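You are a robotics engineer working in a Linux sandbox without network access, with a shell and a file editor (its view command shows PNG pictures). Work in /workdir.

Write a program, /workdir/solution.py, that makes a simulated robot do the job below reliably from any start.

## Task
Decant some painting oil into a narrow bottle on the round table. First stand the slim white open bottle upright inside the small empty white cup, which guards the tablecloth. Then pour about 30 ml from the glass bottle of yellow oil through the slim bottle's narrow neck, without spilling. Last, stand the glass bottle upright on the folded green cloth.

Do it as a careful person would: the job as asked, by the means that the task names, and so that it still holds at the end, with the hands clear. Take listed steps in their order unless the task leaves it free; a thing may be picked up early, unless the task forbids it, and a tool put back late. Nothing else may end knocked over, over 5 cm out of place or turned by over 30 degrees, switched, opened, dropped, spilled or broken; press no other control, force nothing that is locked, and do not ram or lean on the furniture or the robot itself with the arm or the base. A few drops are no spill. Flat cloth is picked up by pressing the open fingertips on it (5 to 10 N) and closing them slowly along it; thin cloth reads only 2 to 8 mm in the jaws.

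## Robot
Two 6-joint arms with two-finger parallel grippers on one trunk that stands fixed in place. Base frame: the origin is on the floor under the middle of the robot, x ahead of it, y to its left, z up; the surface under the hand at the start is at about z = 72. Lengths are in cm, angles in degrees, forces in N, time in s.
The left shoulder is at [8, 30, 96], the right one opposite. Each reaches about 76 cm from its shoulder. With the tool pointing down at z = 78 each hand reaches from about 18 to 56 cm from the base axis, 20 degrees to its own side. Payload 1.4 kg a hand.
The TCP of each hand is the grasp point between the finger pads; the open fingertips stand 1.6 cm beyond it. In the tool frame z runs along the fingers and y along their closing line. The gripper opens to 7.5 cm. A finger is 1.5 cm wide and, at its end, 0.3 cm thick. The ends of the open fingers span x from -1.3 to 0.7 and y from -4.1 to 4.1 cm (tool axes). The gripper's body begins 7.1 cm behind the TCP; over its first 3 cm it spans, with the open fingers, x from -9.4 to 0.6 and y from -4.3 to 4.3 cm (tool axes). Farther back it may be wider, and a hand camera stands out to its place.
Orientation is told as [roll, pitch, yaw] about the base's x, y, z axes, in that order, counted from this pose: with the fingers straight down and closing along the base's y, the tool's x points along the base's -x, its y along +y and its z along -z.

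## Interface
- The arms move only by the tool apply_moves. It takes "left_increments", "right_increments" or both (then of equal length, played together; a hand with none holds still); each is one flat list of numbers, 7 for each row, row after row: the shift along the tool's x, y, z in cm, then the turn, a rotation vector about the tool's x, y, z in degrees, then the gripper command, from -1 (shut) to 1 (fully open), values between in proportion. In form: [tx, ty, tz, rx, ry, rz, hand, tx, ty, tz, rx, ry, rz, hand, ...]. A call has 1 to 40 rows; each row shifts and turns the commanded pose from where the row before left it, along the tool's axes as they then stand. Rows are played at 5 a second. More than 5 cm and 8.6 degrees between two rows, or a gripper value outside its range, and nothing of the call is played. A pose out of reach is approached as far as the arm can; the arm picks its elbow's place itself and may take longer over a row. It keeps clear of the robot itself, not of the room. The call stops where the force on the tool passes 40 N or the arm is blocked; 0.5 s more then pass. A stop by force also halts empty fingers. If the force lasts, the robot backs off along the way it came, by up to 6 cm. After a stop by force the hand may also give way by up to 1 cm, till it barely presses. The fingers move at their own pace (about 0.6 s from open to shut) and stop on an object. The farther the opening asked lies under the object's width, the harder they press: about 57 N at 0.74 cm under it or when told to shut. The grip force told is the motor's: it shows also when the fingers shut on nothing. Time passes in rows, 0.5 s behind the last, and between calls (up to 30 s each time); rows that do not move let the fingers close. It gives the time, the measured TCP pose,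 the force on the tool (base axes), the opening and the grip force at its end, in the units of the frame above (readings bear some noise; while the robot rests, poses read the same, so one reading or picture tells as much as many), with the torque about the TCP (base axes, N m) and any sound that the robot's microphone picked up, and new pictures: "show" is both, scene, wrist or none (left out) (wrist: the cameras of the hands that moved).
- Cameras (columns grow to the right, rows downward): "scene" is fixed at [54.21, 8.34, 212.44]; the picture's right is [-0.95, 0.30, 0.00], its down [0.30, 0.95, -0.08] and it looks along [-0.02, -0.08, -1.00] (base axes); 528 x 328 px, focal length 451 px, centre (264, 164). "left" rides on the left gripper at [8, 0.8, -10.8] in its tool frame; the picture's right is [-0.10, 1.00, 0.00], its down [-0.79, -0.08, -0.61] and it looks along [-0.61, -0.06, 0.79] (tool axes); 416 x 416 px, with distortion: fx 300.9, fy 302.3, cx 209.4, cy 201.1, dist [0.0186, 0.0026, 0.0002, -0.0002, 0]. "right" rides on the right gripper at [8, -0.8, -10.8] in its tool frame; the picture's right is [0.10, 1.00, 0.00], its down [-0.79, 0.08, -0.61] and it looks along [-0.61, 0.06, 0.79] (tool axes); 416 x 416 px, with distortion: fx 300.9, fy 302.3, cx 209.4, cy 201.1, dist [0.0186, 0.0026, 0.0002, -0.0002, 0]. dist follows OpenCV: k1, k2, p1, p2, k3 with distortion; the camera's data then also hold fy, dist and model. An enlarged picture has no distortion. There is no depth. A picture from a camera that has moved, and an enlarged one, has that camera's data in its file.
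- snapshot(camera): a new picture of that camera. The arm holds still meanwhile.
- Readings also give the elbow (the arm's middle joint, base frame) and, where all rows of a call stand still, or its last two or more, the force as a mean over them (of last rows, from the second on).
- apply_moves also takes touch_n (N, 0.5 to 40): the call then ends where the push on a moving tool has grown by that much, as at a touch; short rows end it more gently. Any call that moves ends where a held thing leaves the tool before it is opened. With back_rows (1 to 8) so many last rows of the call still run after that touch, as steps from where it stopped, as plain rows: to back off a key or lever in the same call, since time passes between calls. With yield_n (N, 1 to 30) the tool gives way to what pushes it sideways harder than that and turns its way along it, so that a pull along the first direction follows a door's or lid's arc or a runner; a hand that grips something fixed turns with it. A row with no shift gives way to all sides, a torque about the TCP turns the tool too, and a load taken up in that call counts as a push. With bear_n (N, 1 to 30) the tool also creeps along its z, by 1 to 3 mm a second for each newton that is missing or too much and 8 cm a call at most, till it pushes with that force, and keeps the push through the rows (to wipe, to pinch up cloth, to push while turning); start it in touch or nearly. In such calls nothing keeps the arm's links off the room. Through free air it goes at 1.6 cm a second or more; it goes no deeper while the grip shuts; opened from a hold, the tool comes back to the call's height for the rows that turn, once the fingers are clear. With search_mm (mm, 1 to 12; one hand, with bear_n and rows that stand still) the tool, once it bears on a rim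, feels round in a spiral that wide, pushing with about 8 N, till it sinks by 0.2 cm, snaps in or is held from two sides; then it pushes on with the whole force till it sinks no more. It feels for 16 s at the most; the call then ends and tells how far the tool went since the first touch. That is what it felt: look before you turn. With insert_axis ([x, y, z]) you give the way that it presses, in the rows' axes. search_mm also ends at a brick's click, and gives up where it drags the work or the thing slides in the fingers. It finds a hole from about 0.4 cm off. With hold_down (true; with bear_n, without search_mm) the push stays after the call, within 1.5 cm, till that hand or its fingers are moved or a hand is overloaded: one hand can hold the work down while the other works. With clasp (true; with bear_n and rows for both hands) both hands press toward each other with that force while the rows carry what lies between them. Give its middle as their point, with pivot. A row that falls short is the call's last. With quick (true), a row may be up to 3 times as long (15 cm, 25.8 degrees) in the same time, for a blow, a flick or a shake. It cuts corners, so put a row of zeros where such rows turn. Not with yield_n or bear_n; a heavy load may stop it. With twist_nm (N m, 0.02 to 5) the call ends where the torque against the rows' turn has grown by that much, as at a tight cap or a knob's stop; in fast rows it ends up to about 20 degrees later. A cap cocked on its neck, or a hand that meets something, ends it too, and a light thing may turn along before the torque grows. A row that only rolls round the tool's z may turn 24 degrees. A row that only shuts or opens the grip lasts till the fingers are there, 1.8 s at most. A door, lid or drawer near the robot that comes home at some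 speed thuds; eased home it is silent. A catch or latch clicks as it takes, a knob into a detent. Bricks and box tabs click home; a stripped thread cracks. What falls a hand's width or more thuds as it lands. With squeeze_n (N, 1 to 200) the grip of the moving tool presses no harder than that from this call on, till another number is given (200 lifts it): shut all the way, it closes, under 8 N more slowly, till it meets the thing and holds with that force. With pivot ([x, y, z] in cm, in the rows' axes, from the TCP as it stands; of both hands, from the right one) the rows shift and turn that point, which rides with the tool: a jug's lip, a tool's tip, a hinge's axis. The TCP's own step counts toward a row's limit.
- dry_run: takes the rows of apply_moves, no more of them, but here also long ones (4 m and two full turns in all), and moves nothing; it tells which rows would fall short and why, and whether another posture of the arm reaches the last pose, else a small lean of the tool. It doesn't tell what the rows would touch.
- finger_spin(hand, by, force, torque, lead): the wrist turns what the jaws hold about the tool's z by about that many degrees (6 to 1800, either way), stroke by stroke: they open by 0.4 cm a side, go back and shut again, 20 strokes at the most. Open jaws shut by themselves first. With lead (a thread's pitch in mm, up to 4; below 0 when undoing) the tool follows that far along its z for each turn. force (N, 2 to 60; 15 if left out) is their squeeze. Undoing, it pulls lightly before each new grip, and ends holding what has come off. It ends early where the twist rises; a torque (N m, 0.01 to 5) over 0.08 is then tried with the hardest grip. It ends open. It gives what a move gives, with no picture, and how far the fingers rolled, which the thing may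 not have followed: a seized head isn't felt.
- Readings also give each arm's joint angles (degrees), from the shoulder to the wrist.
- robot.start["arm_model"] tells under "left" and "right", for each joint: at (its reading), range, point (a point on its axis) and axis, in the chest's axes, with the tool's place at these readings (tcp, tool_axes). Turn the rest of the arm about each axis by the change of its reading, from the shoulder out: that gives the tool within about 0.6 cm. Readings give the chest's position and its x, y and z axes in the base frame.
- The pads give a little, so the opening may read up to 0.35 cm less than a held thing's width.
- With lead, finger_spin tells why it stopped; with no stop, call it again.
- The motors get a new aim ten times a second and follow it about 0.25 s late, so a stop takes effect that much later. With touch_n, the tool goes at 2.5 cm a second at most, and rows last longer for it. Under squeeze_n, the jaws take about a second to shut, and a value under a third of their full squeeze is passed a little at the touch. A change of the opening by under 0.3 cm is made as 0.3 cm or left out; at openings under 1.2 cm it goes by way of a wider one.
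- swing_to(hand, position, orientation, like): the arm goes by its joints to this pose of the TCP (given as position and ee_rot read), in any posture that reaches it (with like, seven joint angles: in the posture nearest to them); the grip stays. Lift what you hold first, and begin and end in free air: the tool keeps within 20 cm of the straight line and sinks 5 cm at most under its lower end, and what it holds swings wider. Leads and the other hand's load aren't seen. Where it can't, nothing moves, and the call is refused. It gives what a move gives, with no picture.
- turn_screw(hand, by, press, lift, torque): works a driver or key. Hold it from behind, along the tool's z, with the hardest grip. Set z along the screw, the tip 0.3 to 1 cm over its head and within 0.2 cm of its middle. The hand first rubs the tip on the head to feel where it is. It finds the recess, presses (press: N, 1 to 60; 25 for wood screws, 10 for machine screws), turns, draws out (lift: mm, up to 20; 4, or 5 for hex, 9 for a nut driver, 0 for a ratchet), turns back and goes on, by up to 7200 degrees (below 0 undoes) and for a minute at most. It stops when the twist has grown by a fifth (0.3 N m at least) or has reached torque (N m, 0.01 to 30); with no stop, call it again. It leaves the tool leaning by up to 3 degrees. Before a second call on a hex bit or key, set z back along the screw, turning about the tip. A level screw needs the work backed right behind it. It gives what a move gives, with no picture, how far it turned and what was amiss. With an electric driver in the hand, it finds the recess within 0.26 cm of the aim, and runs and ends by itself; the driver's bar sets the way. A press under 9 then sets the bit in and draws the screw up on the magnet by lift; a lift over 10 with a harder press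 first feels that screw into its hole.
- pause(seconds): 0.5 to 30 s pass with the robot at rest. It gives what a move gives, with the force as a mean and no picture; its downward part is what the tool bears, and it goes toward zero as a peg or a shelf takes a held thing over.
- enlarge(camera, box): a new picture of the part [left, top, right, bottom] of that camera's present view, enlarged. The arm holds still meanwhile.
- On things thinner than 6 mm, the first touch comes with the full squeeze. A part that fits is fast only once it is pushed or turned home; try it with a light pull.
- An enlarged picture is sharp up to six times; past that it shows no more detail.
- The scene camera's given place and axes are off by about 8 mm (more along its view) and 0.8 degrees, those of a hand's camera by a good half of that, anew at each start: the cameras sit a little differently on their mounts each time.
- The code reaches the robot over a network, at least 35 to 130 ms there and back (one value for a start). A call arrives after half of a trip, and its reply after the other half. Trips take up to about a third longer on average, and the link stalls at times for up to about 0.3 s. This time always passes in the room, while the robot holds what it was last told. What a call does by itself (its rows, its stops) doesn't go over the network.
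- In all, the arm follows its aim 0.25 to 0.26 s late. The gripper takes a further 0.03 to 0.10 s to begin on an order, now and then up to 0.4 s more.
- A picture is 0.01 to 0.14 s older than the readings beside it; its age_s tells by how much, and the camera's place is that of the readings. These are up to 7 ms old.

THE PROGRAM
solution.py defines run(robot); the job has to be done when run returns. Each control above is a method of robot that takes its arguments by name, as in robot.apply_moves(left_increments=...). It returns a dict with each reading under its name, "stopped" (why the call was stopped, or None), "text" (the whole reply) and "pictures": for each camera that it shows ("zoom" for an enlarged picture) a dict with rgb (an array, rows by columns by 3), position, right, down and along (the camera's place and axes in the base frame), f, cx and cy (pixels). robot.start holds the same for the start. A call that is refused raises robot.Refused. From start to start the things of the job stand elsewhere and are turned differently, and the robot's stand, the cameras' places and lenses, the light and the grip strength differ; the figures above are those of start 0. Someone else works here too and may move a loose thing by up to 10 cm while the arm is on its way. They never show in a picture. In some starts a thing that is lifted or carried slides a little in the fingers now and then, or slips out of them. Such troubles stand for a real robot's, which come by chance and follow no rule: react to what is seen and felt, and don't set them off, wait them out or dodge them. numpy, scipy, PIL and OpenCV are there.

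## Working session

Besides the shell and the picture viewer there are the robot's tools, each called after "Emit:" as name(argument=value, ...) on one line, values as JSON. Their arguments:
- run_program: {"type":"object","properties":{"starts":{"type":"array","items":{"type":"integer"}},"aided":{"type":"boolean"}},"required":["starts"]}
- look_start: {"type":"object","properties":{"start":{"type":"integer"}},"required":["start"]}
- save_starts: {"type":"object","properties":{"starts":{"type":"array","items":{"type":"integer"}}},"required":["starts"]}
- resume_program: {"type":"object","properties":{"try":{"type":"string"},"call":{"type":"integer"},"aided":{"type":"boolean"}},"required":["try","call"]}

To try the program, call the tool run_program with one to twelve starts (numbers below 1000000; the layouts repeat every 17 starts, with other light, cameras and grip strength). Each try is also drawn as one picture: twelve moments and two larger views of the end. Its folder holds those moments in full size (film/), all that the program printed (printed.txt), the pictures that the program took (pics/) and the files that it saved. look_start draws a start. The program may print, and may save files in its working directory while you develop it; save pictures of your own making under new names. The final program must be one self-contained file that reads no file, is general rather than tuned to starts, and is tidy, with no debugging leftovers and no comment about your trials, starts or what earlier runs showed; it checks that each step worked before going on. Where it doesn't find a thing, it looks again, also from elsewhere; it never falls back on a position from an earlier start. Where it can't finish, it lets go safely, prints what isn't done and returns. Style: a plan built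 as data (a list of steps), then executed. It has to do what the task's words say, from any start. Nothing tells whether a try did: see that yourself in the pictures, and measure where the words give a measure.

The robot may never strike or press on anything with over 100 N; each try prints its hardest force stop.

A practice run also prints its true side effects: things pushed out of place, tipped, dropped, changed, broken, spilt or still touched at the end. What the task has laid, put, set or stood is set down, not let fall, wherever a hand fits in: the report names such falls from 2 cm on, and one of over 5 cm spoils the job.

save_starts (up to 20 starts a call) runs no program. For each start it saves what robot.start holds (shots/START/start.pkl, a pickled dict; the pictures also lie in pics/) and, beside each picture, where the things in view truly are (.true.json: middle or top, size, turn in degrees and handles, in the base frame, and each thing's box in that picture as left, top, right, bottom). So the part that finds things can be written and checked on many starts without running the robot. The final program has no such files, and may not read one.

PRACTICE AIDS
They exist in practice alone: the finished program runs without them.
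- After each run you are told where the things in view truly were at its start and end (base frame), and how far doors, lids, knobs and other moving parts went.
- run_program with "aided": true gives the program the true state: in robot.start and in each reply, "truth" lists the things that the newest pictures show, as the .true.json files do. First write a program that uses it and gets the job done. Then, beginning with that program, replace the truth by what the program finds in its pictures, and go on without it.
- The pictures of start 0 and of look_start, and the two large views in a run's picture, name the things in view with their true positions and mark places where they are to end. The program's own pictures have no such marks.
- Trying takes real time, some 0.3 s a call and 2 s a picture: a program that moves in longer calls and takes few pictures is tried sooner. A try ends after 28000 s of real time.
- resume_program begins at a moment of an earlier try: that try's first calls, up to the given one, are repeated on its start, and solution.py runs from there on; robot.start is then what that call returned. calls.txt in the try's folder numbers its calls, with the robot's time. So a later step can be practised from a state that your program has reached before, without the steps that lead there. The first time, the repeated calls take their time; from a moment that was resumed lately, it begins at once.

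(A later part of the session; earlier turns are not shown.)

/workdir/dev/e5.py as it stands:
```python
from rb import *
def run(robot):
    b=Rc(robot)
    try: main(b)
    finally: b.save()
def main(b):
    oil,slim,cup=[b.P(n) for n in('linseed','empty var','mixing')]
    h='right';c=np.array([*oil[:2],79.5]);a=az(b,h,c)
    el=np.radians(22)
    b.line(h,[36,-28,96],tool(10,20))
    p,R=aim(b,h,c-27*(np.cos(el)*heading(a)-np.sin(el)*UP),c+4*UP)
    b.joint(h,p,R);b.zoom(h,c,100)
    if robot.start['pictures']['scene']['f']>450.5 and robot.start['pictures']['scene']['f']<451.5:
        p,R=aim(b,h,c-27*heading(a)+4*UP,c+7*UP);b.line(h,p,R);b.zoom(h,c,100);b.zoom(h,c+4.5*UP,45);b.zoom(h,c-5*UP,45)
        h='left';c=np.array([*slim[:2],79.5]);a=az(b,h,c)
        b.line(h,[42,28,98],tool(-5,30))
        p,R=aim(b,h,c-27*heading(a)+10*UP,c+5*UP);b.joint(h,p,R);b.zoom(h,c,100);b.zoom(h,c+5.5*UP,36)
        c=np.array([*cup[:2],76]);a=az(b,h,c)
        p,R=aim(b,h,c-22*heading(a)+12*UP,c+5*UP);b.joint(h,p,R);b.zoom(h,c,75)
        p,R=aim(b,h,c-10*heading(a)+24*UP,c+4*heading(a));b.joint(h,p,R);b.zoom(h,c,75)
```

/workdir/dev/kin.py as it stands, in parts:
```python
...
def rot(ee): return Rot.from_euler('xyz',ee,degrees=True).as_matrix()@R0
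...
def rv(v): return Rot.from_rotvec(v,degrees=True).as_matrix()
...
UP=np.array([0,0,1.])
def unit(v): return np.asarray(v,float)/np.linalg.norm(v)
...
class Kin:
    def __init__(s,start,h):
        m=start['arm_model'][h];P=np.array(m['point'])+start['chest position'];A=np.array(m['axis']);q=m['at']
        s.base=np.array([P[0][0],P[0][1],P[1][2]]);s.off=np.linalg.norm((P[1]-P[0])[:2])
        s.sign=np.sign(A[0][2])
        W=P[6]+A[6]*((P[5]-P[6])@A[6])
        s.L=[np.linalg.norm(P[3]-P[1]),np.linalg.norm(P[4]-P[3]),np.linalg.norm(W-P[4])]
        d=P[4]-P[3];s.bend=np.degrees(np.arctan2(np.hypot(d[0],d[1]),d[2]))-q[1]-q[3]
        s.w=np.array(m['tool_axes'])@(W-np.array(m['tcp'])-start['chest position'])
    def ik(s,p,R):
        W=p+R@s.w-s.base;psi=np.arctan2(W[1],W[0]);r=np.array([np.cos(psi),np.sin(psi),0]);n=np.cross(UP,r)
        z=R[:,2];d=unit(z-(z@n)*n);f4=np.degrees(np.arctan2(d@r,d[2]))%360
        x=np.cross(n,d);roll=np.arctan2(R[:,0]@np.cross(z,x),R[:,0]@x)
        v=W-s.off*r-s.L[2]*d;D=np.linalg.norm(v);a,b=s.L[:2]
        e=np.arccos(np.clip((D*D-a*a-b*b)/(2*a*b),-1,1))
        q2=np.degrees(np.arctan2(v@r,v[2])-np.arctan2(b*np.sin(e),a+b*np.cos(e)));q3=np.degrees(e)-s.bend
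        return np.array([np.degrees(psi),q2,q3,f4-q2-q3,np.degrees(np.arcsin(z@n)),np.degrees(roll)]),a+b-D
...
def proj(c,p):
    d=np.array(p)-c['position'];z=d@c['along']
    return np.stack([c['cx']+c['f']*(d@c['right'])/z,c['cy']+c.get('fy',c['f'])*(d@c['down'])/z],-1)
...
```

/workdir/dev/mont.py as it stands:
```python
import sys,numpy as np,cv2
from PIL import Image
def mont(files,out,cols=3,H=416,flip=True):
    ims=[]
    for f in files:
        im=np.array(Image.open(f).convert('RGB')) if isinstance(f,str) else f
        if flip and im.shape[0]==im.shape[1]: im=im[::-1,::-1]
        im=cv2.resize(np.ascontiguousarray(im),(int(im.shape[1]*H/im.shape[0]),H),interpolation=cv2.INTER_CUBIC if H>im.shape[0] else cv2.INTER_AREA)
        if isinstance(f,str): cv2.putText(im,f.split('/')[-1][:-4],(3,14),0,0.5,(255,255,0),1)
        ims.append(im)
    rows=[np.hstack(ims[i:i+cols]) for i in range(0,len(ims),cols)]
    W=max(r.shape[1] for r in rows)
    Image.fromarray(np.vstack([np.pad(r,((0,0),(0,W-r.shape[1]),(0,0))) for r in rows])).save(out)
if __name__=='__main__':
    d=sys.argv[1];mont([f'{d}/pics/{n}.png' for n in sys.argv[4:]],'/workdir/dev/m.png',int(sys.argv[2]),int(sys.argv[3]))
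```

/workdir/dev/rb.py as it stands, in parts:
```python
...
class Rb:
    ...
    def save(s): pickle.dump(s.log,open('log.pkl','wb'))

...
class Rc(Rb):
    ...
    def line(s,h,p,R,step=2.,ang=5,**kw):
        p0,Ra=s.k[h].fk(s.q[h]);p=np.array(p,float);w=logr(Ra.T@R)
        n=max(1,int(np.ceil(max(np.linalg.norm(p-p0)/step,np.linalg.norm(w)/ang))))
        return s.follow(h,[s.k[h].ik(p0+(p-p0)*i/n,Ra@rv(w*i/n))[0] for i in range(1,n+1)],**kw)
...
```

```bash
cd /workdir/dev; sed -i "s/    if robot.start.*/    if True:/" e5.py; python - <<'E'
from mont import mont
import glob
fs=[glob.glob('../runs/011_start%d/pics/*_zoom.png'%n)[0] for n in(0,1,2,3,4,5,6,7,8,9,17,18)]
mont(fs,'m.png',4,416)
E
```

```text
(no output)
```

View /workdir/dev/m.png

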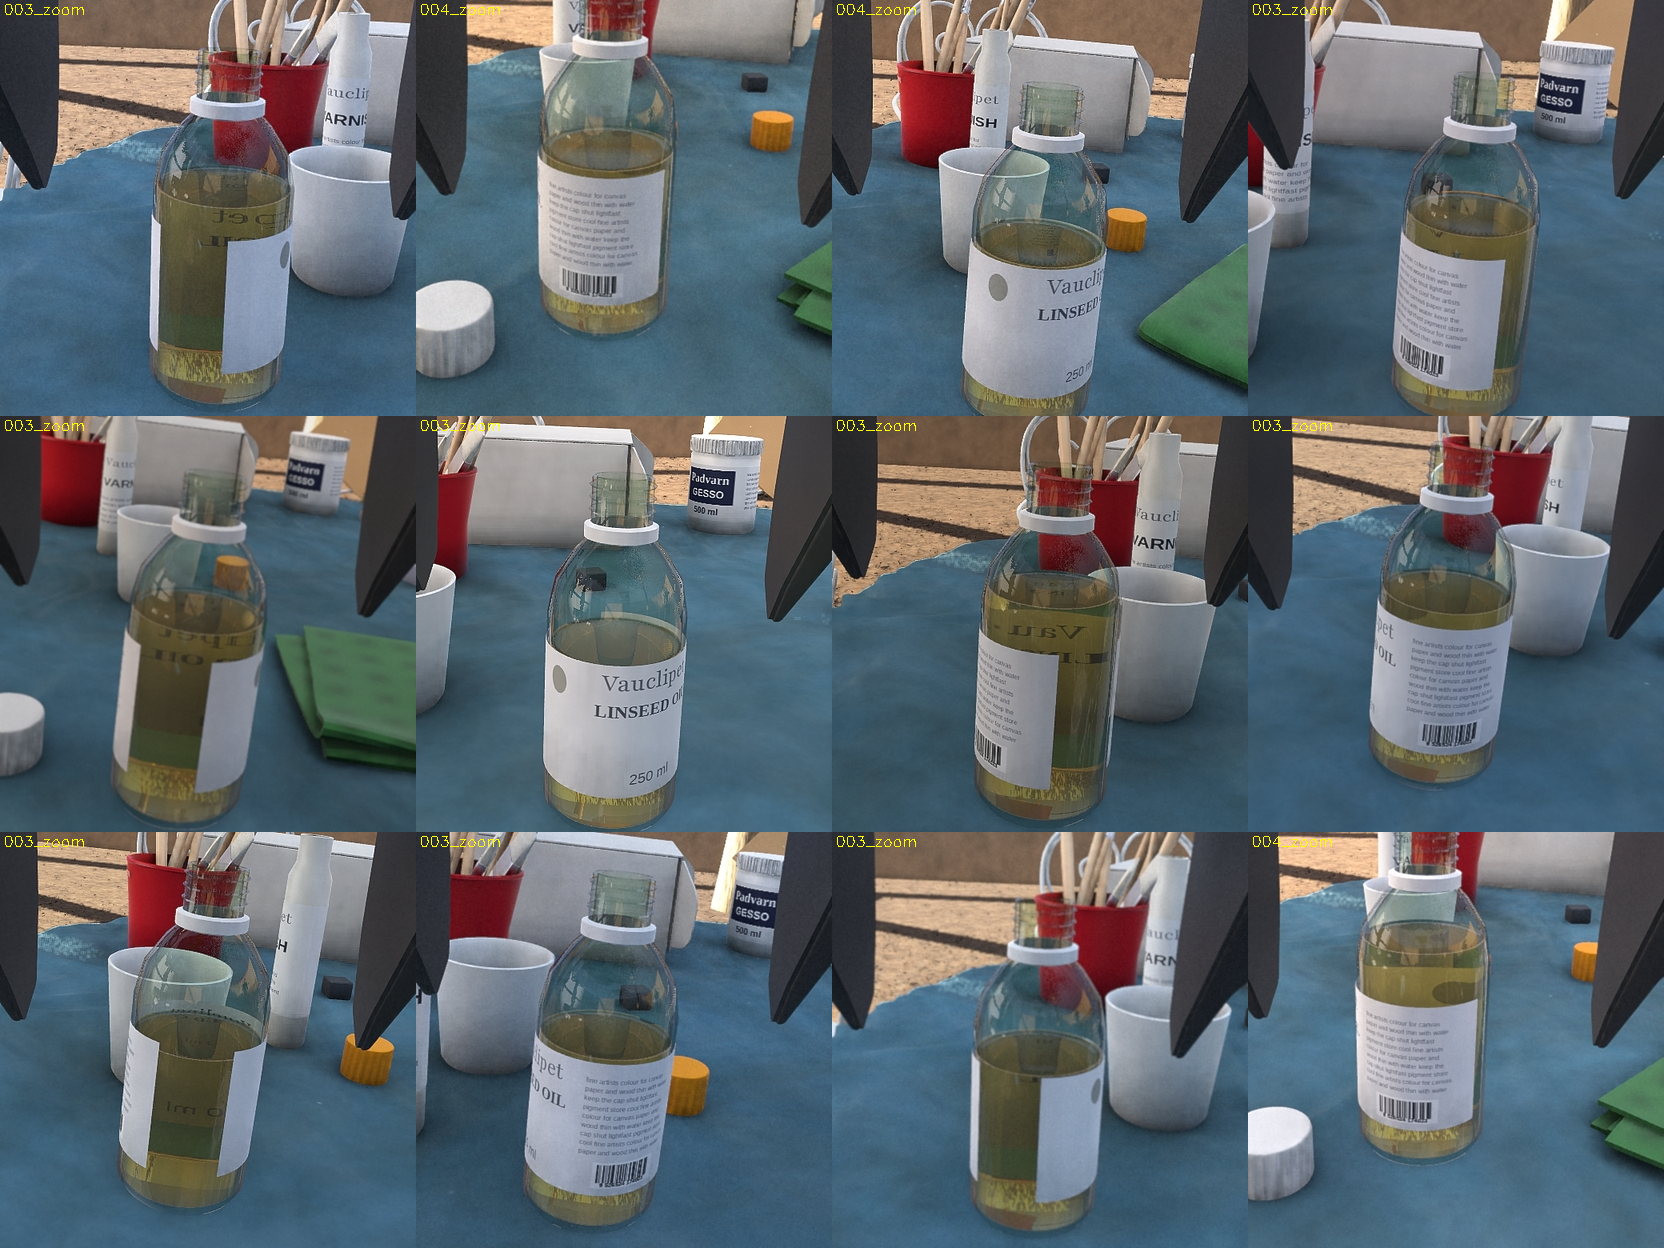

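Emit:
run_program(starts=[7], aided=true)

```text
start 7: the program ran to its end; ended at 19 s after 15 calls; force stops 0; side effects: none; picture: runs/012_start7/film.png
truly, at the start (base frame, cm): empty varnish bottle middle [71.0, 14.0, 79.5], turned 169.0 degrees; mixing cup top [62.6, 9.1, 72.4], turned 121.0 degrees; linseed oil bottle middle [47.7, 4.0, 79.1], turned -103.0 degrees; folded cleaning cloth middle [45.8, -22.3, 73.0], turned -114.0 degrees; water tub middle [53.9, -44.8, 78.2], turned -153.0 degrees; white bottle cap middle [37.5, -2.1, 73.1], turned -135.0 degrees; paint tube middle [68.8, -34.4, 72.7], turned 130.0 degrees; mixing cup middle [62.6, 9.1, 75.5], turned 121.0 degrees; paint tube middle [70.3, -36.1, 72.7], turned 130.0 degrees; tube cap middle [72.4, -31.4, 73.1], turned 130.0 degrees; paint tube middle [71.9, -37.9, 72.7], turned 130.0 degrees; narrow white paintbrush middle [76.3, 25.2, 79.2], turned -157.0 degrees; paint tube middle [73.2, -39.8, 72.7], turned 130.0 degrees; red brush pot middle [77.3, 26.7, 77.0], turned -135.0 degrees; wide orange flat paintbrush middle [79.6, 32.3, 83.9], turned -107.0 degrees; paint tube middle [75.0, -41.4, 72.7], turned 130.0 degrees
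truly, at the end (base frame, cm): empty varnish bottle middle [71.0, 14.0, 79.5], turned 169.0 degrees; mixing cup top [62.6, 9.1, 72.4], turned 121.0 degrees; linseed oil bottle middle [47.7, 4.0, 79.1], turned -103.0 degrees; folded cleaning cloth middle [45.8, -22.3, 73.0], turned -114.0 degrees; white bottle cap middle [37.5, -2.1, 73.1], turned -135.0 degrees; mixing cup middle [62.6, 9.1, 75.5], turned 121.0 degrees; orange bottle cap middle [69.3, 1.4, 73.2], turned -135.0 degrees; narrow white paintbrush middle [76.3, 25.2, 79.2], turned -157.0 degrees; red brush pot middle [77.3, 26.7, 77.0], turned -135.0 degrees; wide white paintbrush middle [79.3, 25.3, 79.3], turned -138.0 degrees; black round paintbrush middle [81.2, 22.6, 84.4], turned -153.0 degrees; fine round paintbrush middle [81.4, 23.7, 83.2], turned -130.0 degrees; brown round paintbrush middle [81.8, 24.1, 82.8], turned -130.0 degrees; capped round paintbrush middle [82.5, 24.1, 85.7], turned -147.0 degrees; dark putty eraser middle [83.1, 11.3, 72.9]; orange round paintbrush middle [82.7, 26.2, 84.0], turned -142.0 degrees
1  r t 1.6 err [-0.02 -0.17 -0.02] q [  3.  -2. 111.  51.   2.  -6.] dq [-0.4 -0.5  0.6 -0.6  0.1 -0.2] op 7.5
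2  r t 4.9 err [-0.27 -0.11 -0.39] q [ 39.  15. 121.   5.   0.  -0.] dq [ 0.2  0.2  0.4 -0.1 -0.2  0.3] op 7.5
4  r t 6.6 err [ 0.01 -0.14 -0.14] q [ 39.  12. 147. -38.   0.  -0.] dq [-0.1  0.1 -0.1  0.5 -0.2 -0.1] op 7.5
8  l t 9.0 err [ 0.05 -0.03  0.17] q [ -3.   1. 105.  43.  -1.   2.] dq [-0.2 -0.  -0.4  0.2  0.3 -0.1] op 7.5
9  l t 11.7 err [ 0.03 -0.02 -0.03] q [-14.  35.  92.  11.  -0.   0.] dq [-0.1  0.3 -0.5  0.6  0.2 -0.1] op 7.5
12  l t 13.1 err [-0.04  0.   -0.11] q [-20.  38.  91.  16.  -0.   0.] dq [ 0.1  0.2 -0.2  0.2 -0.3  0.3] op 7.5
14  l t 18.4 err [ 3.67 -1.44 -2.73] q [-20.  76.  14.  98.   0.   0.] dq [ -0.1   0.4   3.4 -12.4   0.2  -0.3] op 7.5
```

```bash
cd /workdir/dev; ls ../runs/012_start7/pics | grep png | tr '\n' ' '; python - <<'E'
from mont import mont
import glob
fs=sorted(glob.glob('../runs/012_start7/pics/*_zoom.png'))[1:7]
mont(fs,'m.png',3,624)
E
```

```text
000_left.png 000_right.png 000_scene.png 003_zoom.png 006_zoom.png 007_zoom.png 008_zoom.png 012_zoom.png 013_zoom.png 015_zoom.png 018_zoom.png 
```

View /workdir/dev/m.png

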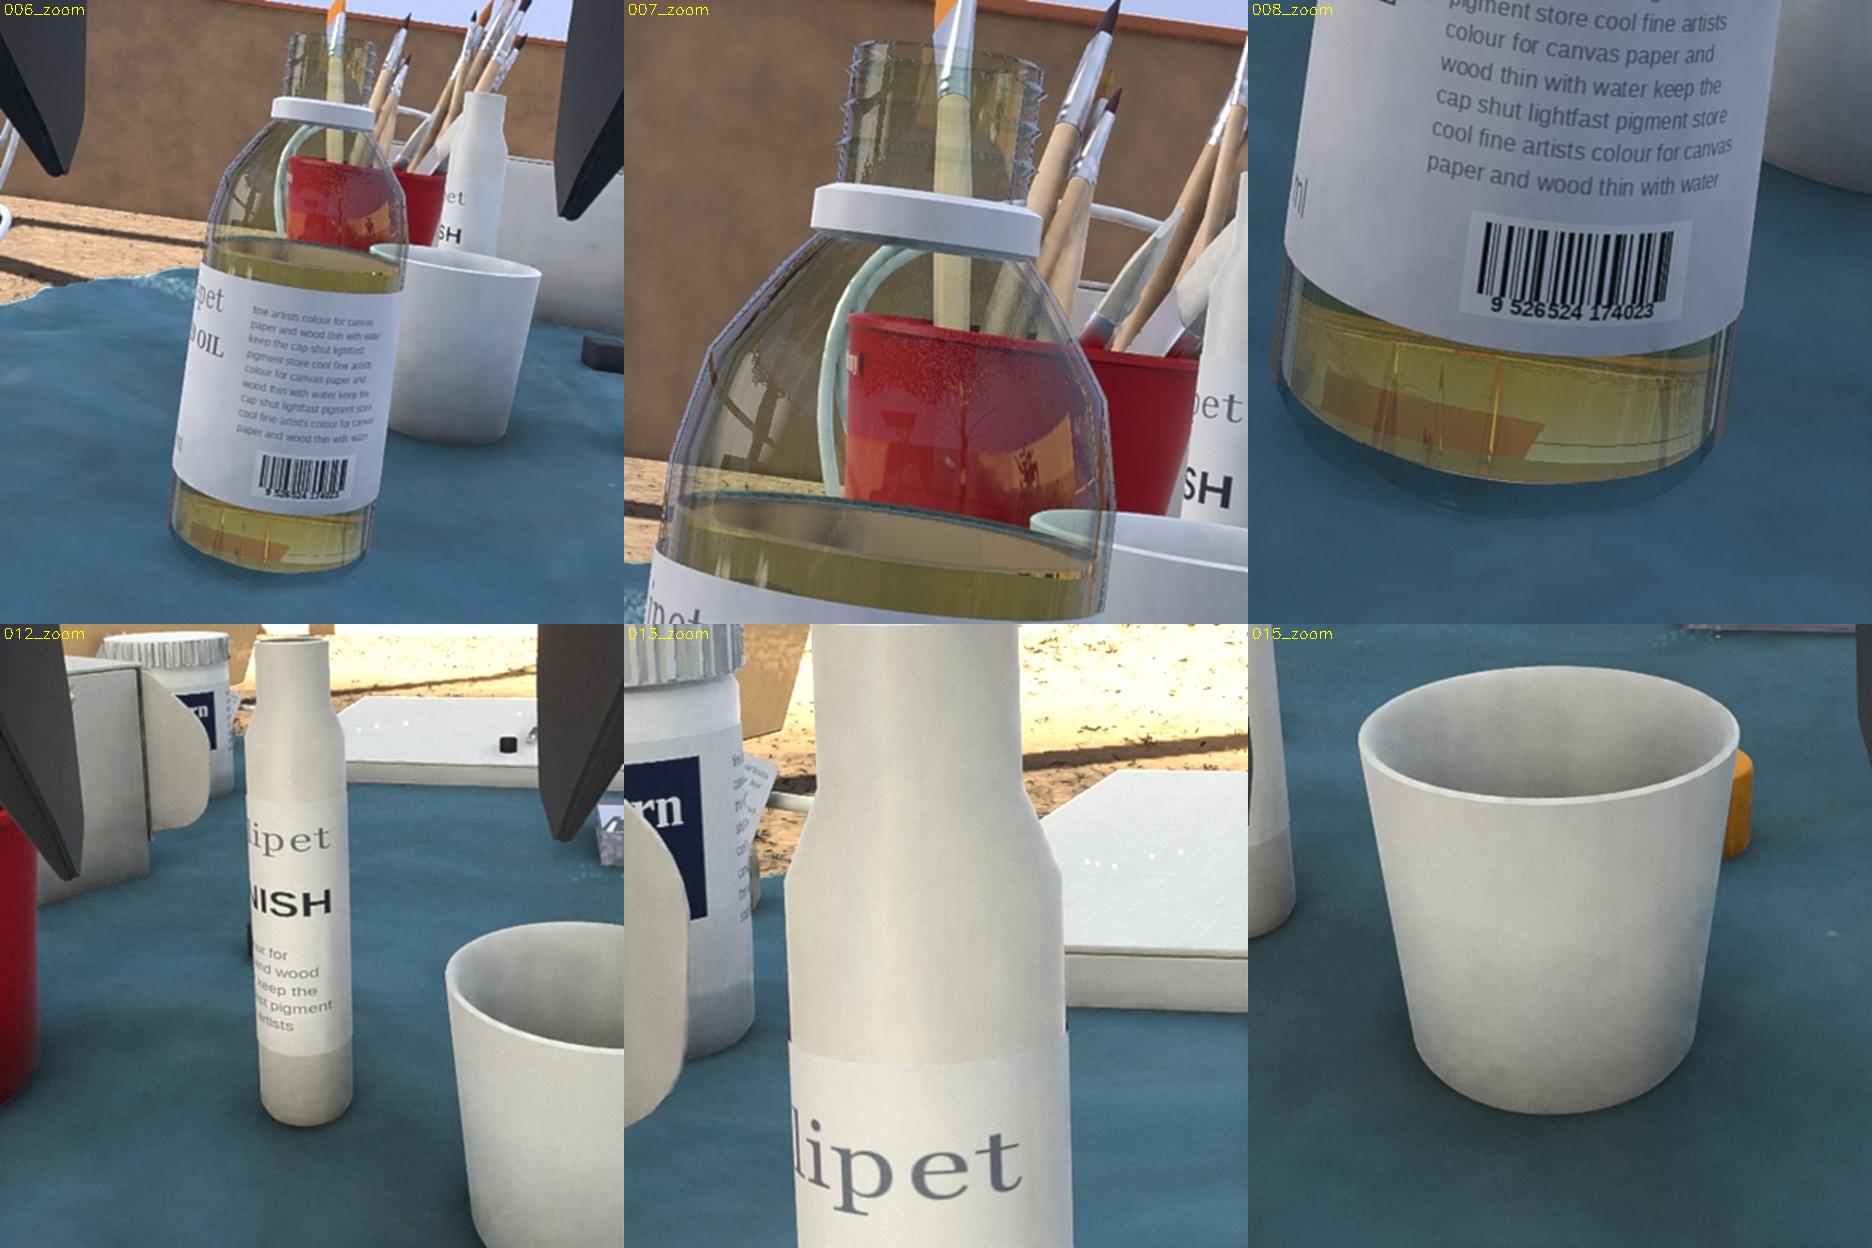

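```bash
cd /workdir/dev; cat > rect.py <<'E'
import pickle,cv2,numpy as np
from kin import *
from scipy.optimize import least_squares
from PIL import Image
log=pickle.load(open('../runs/012_start7/log.pkl','rb'))
Z=[r['pictures']['zoom'] for r in log if 'zoom' in (r.get('pictures') or {})]
def disp(c,uv): return 415.5-np.array(uv,float)/1.5   # display -> picture px
def cam(c,x):
    d=dict(c);R=rv(x[:3])
    for k in('right','down','along'): d[k]=R@np.array(c[k])
    d['position']=np.array(c['position'])+x[3]*np.array(c['along']);return d
def frame(c,p):
    v=np.array(c['position'])-p;v[2]=0;v=unit(v);return v,np.cross(UP,v)
def fit(c,p,marks,free):
    v,s=frame(c,p)
    def res(x):
        k=cam(c,x);f=dict(zip(free,x[4:]));o=[]
        for uv,(a,b,h) in marks:
            g=lambda t: (-f[t[1:]] if t[0]=='-' else f[t]) if isinstance(t,str) else t
            o+=list(proj(k,p+g(a)*s+g(b)*v+g(h)*UP)-disp(c,uv))
        return np.array(o+[x[3]*0.01])
    r=least_squares(res,[0,0,0,0]+list(free.values()));print(r.x.round(2),np.abs(r.fun).max().round(2));return r.x
def rect(c,x,p,hs,R,ppc):
    k=cam(c,x);v,s=frame(c,p);H,A=np.meshgrid(np.arange(hs[1],hs[0],-1/ppc),np.arange(-R,R,1/ppc),indexing='ij')
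    uv=proj(k,p+A[...,None]*s+H[...,None]*UP).astype(np.float32)-0.5
    im=cv2.remap(np.ascontiguousarray(c['rgb']),uv[...,0],uv[...,1],cv2.INTER_CUBIC);o=im.copy()
    for h in np.arange(np.ceil(hs[0]),hs[1],0.5):
        y=int((hs[1]-h)*ppc);cv2.line(o,(0,y),(9999,y),(255,255,0),1);cv2.putText(im,str(h),(0,y),0,0.45,(0,255,0),1);cv2.putText(o,str(h),(0,y),0,0.45,(0,255,0),1)
    for a in np.arange(-3,3.1,.5):
        xx=int((a+R)*ppc);cv2.line(o,(xx,0),(xx,9999),(255,255,0),1)
    return (0.7*im+0.3*o).astype(np.uint8)
p=np.array([47.7,4.0,72.])
x=fit(Z[1],p,[((290,35),('-n',0,14.3)),((376,42),('n',0,14.3)),((199,264),(-2.9,0,'t')),((405,290),(2.9,0,'t')),((174,468),(-2.9,0,'b')),((378,497),(2.9,0,'b')),((265,583),(0,2.55,0))],dict(n=1.2,t=7.3,b=1.5))
a=rect(Z[2],x,p,(7,15),3.6,110);b=rect(Z[1],x,p,(-1,15),3.6,55)
p2=np.array([71,14,72.])
x=fit(Z[4],p2,[((256,17),('-n',0,15)),((329,20),('n',0,15)),((247,170),(-1.5,0,'t')),((347,172),(1.5,0,'t')),((307,502),(0,1.35,0))],dict(n=1.05,t=10.5))
c=rect(Z[4],x,p2,(-1,15.3),2.2,54)
p3=np.array([62.6,9.1,72.])
x=fit(Z[6],p3,[((111,118),(-3.65,0,7)),((492,112),(3.65,0,7)),((300,42),(0,-3.65,7)),((302,180),(0,3.65,7)),((302,490),(0,'f',0)),((168,420),('-f',0,0.2)),((447,418),('f',0,.2))],dict(f=3))
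Image.fromarray(np.hstack([a[:880],b[:880],c[:880]])).save('m.png')
E
python rect.py
```

```text
[-3.14  0.09 -0.41 -0.18  1.25  7.38  1.6 ] 1.98
[-1.72  3.36  0.44 -0.57  1.06 10.41] 1.6
[-1.56  3.65  1.44 -0.28  2.82] 10.38
```

View /workdir/dev/m.png

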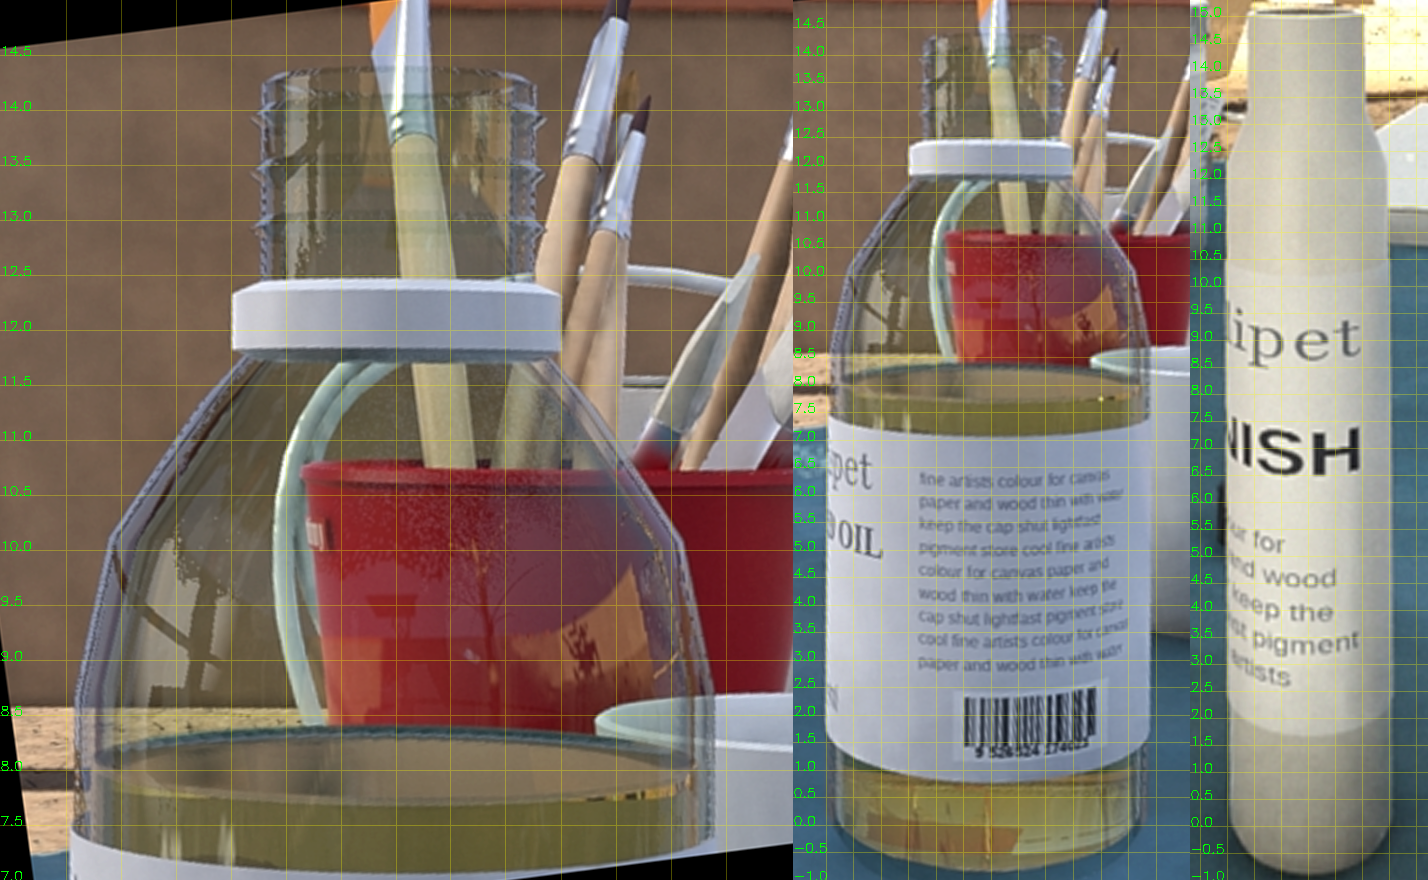

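```bash
cd /workdir/dev
cat > vol.py <<'E'
import numpy as np
from scipy.optimize import brentq
h=np.arange(0.375,14.3,0.05);r=np.interp(h,[0,8.55,10.02,11.87,14.3],[2.74,2.74,2.47,1.14,1.14])
def V(t,lev):  # lev: surface height above collar centre
    t=np.radians(t);d=np.clip((lev-(h-12.1)*np.cos(t))/np.sin(t)/r,-1,1)
    return (r*r*(np.pi-np.arccos(d)+d*np.sqrt(1-d*d))).sum()*0.05
def lip(t): return 2.2*np.cos(np.radians(t))-1.14*np.sin(np.radians(t))
if __name__=='__main__':
  for fill in(6.3,6.7,7,8.3,9.3,9.8):
    v=V(0.01,fill-12.1);on=brentq(lambda t:V(t,lip(t)+0.15)-v,20,110);en=brentq(lambda t:V(t,lip(t)+0.5)-v+30,20,110)
    L=lambda t,v:brentq(lambda l:V(t,l)-v,-12,5)
    t0=on-4;o=[]
    for dt,dl in((3,0),(-3,0),(0,.2),(0,-.2)):
        o.append(V(t0+dt,L(t0,v)+dl)-V(en+dt,L(en,v-30)+dl))
    o2=[V(t0+dt,L(t0,v))-V(t0+dt,L(t0,v-30)) for dt in(3,-3)]
    print(fill,'V %.0f onset %.1f end %.1f'%(v,on,en),'area %.0f'%((V(on,L(on,v)+.01)-v)*100),np.round(o,1),np.round(o2,1),'level at 45/55: %.2f %.2f'%(L(45,v),L(55,v)))
E
python vol.py; cat > fr.py <<'E'
import pickle,glob,numpy as np
from kin import *
np.set_printoptions(suppress=True,linewidth=200,precision=2)
rows=[]
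for f in sorted(glob.glob('../runs/0*/log.pkl')):
    log=pickle.load(open(f,'rb'));K={h:Kin(log[0],h) for h in('left','right')};prev={}
    for r in log:
        if 'qdes' in r and not r['stopped'] and r['tag'] not in('down',):
            h=r['hand'];q=K[h].ik(np.array(r[h+'_position']),rot(r[h+'_ee_rot']))[0]
            mv=q-prev[h] if h in prev else np.ones(6)
            if np.abs(q-r['qdes']).max()<2.5: rows.append((r['mass'],r['sg'],q-r['qdes'],mv,f))
        for h in K:
            if h+'_position' in r: prev[h]=K[h].ik(np.array(r[h+'_position']),rot(r[h+'_ee_rot']))[0]
for name,sel in(('free',lambda r:r[0]<0.1),('loaded',lambda r:r[0]>0.1)):
    R=[r for r in rows if sel(r)];S=np.array([r[1] for r in R]);E=np.array([r[2] for r in R]);M=np.array([r[3] for r in R])
    for s in(1,-1):
        print(name,s,[('%+.2f~%.2f n%d'%(E[S[:,j]==s,j].mean(),E[S[:,j]==s,j].std(),(S[:,j]==s).sum())) for j in range(6)])
E
python fr.py
```

```text
6.3 V 140 onset 81.4 end 87.3 area 62 [30.1 28.9 28.8 31.1] [29.9 29.4] level at 45/55: -4.10 -3.31
6.7 V 150 onset 80.4 end 86.2 area 62 [30.6 28.3 28.7 31.2] [30.2 29. ] level at 45/55: -3.81 -3.07
7 V 157 onset 79.5 end 85.4 area 61 [30.9 27.7 28.5 31.4] [30.5 28.6] level at 45/55: -3.60 -2.89
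8.3 V 188 onset 75.8 end 82.0 area 56 [34.1 22.8 26.9 32.8] [32.9 25.7] level at 45/55: -2.62 -2.04
9.3 V 210 onset 72.0 end 79.3 area 42 [39.5 20.4 25.4 34.5] [35.  26.2] level at 45/55: -1.79 -1.30
9.8 V 220 onset 69.5 end 78.0 area 36 [41.1 20.5 24.9 35.2] [34.5 26.5] level at 45/55: -1.36 -0.91Traceback (most recent call last):
  File "/workdir/dev/fr.py", line 6, in <module>
    log=pickle.load(open(f,'rb'));K={h:Kin(log[0],h) for h in('left','right')};prev={}
                                       ~~~^^^^^^^^^^
  File "/workdir/dev/kin.py", line 20, in __init__
    m=start['arm_model'][h];P=np.array(m['point'])+start['chest position'];A=np.array(m['axis']);q=m['at']
      ~~~~~^^^^^^^^^^^^^
KeyError: 'arm_model'
```

```bash
cd /workdir/dev; sed -i "s/K={h:Kin(log\[0\],h)/K={h:Kin(S0,h)/; s/^rows=\[\]/rows=[];S0=pickle.load(open('..\/shots\/0\/start.pkl','rb'))/" fr.py; python fr.py; python - <<'E'
import pickle,numpy as np
from kin import *
np.set_printoptions(suppress=True,linewidth=200,precision=2)
log=pickle.load(open('../runs/010_start15/log.pkl','rb'))
print([k for k in log[0]]);print(log[25].keys());print(log[26]['text'])
print({k:(v if k!='rgb' else v.shape) for k,v in log[26]['pictures']['right'].items()})
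print({k:(v if k!='rgb' else v.shape) for k,v in log[27]['pictures']['zoom'].items()})
from mont import mont
mont(['../shots/%d/pics/000_right.png'%i for i in(0,1,2,3,9,10)]+['../shots/%d/pics/000_left.png'%i for i in(0,1,2,3,9,10)],'m.png',6,300)
E
```

```text
free 1 ['+0.05~0.15 n42', '+0.16~0.23 n33', '+0.16~0.34 n41', '+0.17~0.39 n11', '+0.00~0.21 n27', '+0.06~0.17 n36']
free -1 ['-0.12~0.14 n15', '-0.26~0.31 n27', '-0.08~0.39 n19', '-0.09~0.34 n49', '-0.05~0.19 n31', '-0.01~0.19 n22']
loaded 1 ['-0.08~0.10 n24', '-0.11~0.29 n7', '+0.23~0.30 n18', '-0.61~0.40 n9', '-0.09~0.17 n5', '-0.00~0.14 n6']
loaded -1 ['+0.04~0.12 n7', '+0.32~0.14 n24', '+0.09~0.30 n11', '-0.28~0.28 n22', '+0.03~0.18 n26', '+0.00~0.16 n24']
['stopped', 'text', 'clock', 'left_position', 'left_ee_rot', 'left_ft_force', 'left_ft_torque', 'left_opening', 'left_grip_force', 'left_joint angles', 'left_elbow', 'right_position', 'right_ee_rot', 'right_ft_force', 'right_ft_torque', 'right_opening', 'right_grip_force', 'right_joint angles', 'right_elbow', 'chest position', 'chest axes', 'truth', 'pictures', 'arm_model', 'tag', 'cmd']
dict_keys(['stopped', 'text', '4.16 times; it has an f, cx and cy of its own', 'truth', 'pictures', 'tag', 'cmd'])
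clock: 56.6
left_position: [56.29, 22.19, 88.68]
left_ee_rot: [-0.3, -46.2, -71.4]
left_ft_force: [-6.0, -0.8, -0.7]
left_ft_torque: [0.06, -0.02, 0.03]
left_opening: 7.51
left_grip_force: 0.0
left_joint angles: [-0.9, 44.5, 0.0, 69.2, 49.0, 46.4, -65.5]
left_elbow: [26.52, 30.3, 114.79]
right_position: [67.71, 1.61, 89.42]
right_ee_rot: [64.5, -0.6, -74.0]
right_ft_force: [-2.7, -1.6, -5.8]
right_ft_torque: [0.06, -0.1, -0.02]
right_opening: 5.74
right_grip_force: 52.7
right_joint angles: [25.7, 57.1, 0.0, 71.2, -12.5, 99.0, 93.6]
right_elbow: [27.8, -19.5, 110.32]
right joints allow a turn about the tool's z of: [20.0, -210.0]
chest position: [0.02, -0.0, 96.0]
chest axes: [[1.0, 0.0, -0.0001], [0.0, 1.0, 0.0], [0.0001, 0.0, 1.0]]
{'position': array([55.79,  6.55, 93.27]), 'right': array([0.38, 0.22, 0.9 ]), 'down': array([-0.28, -0.9 ,  0.34]), 'along': array([ 0.88, -0.38, -0.28]), 'f': 300.9, 'cx': 209.4, 'cy': 201.1, 'fy': 302.3, 'dist': array([ 0.02,  0.  ,  0.  , -0.  ,  0.  ]), 'model': 'radial', 'age_s': 0.039, 'rgb': (416, 416, 3)}
{'position': array([52.9 , 35.07, 90.44]), 'right': array([0.97, 0.25, 0.07]), 'down': array([-0.04, -0.12,  0.99]), 'along': array([ 0.26, -0.96, -0.11]), 'f': 1251.9, 'cx': 167.9, 'cy': 162.9, 'age_s': 0.019, 'rgb': (416, 416, 3)}
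```

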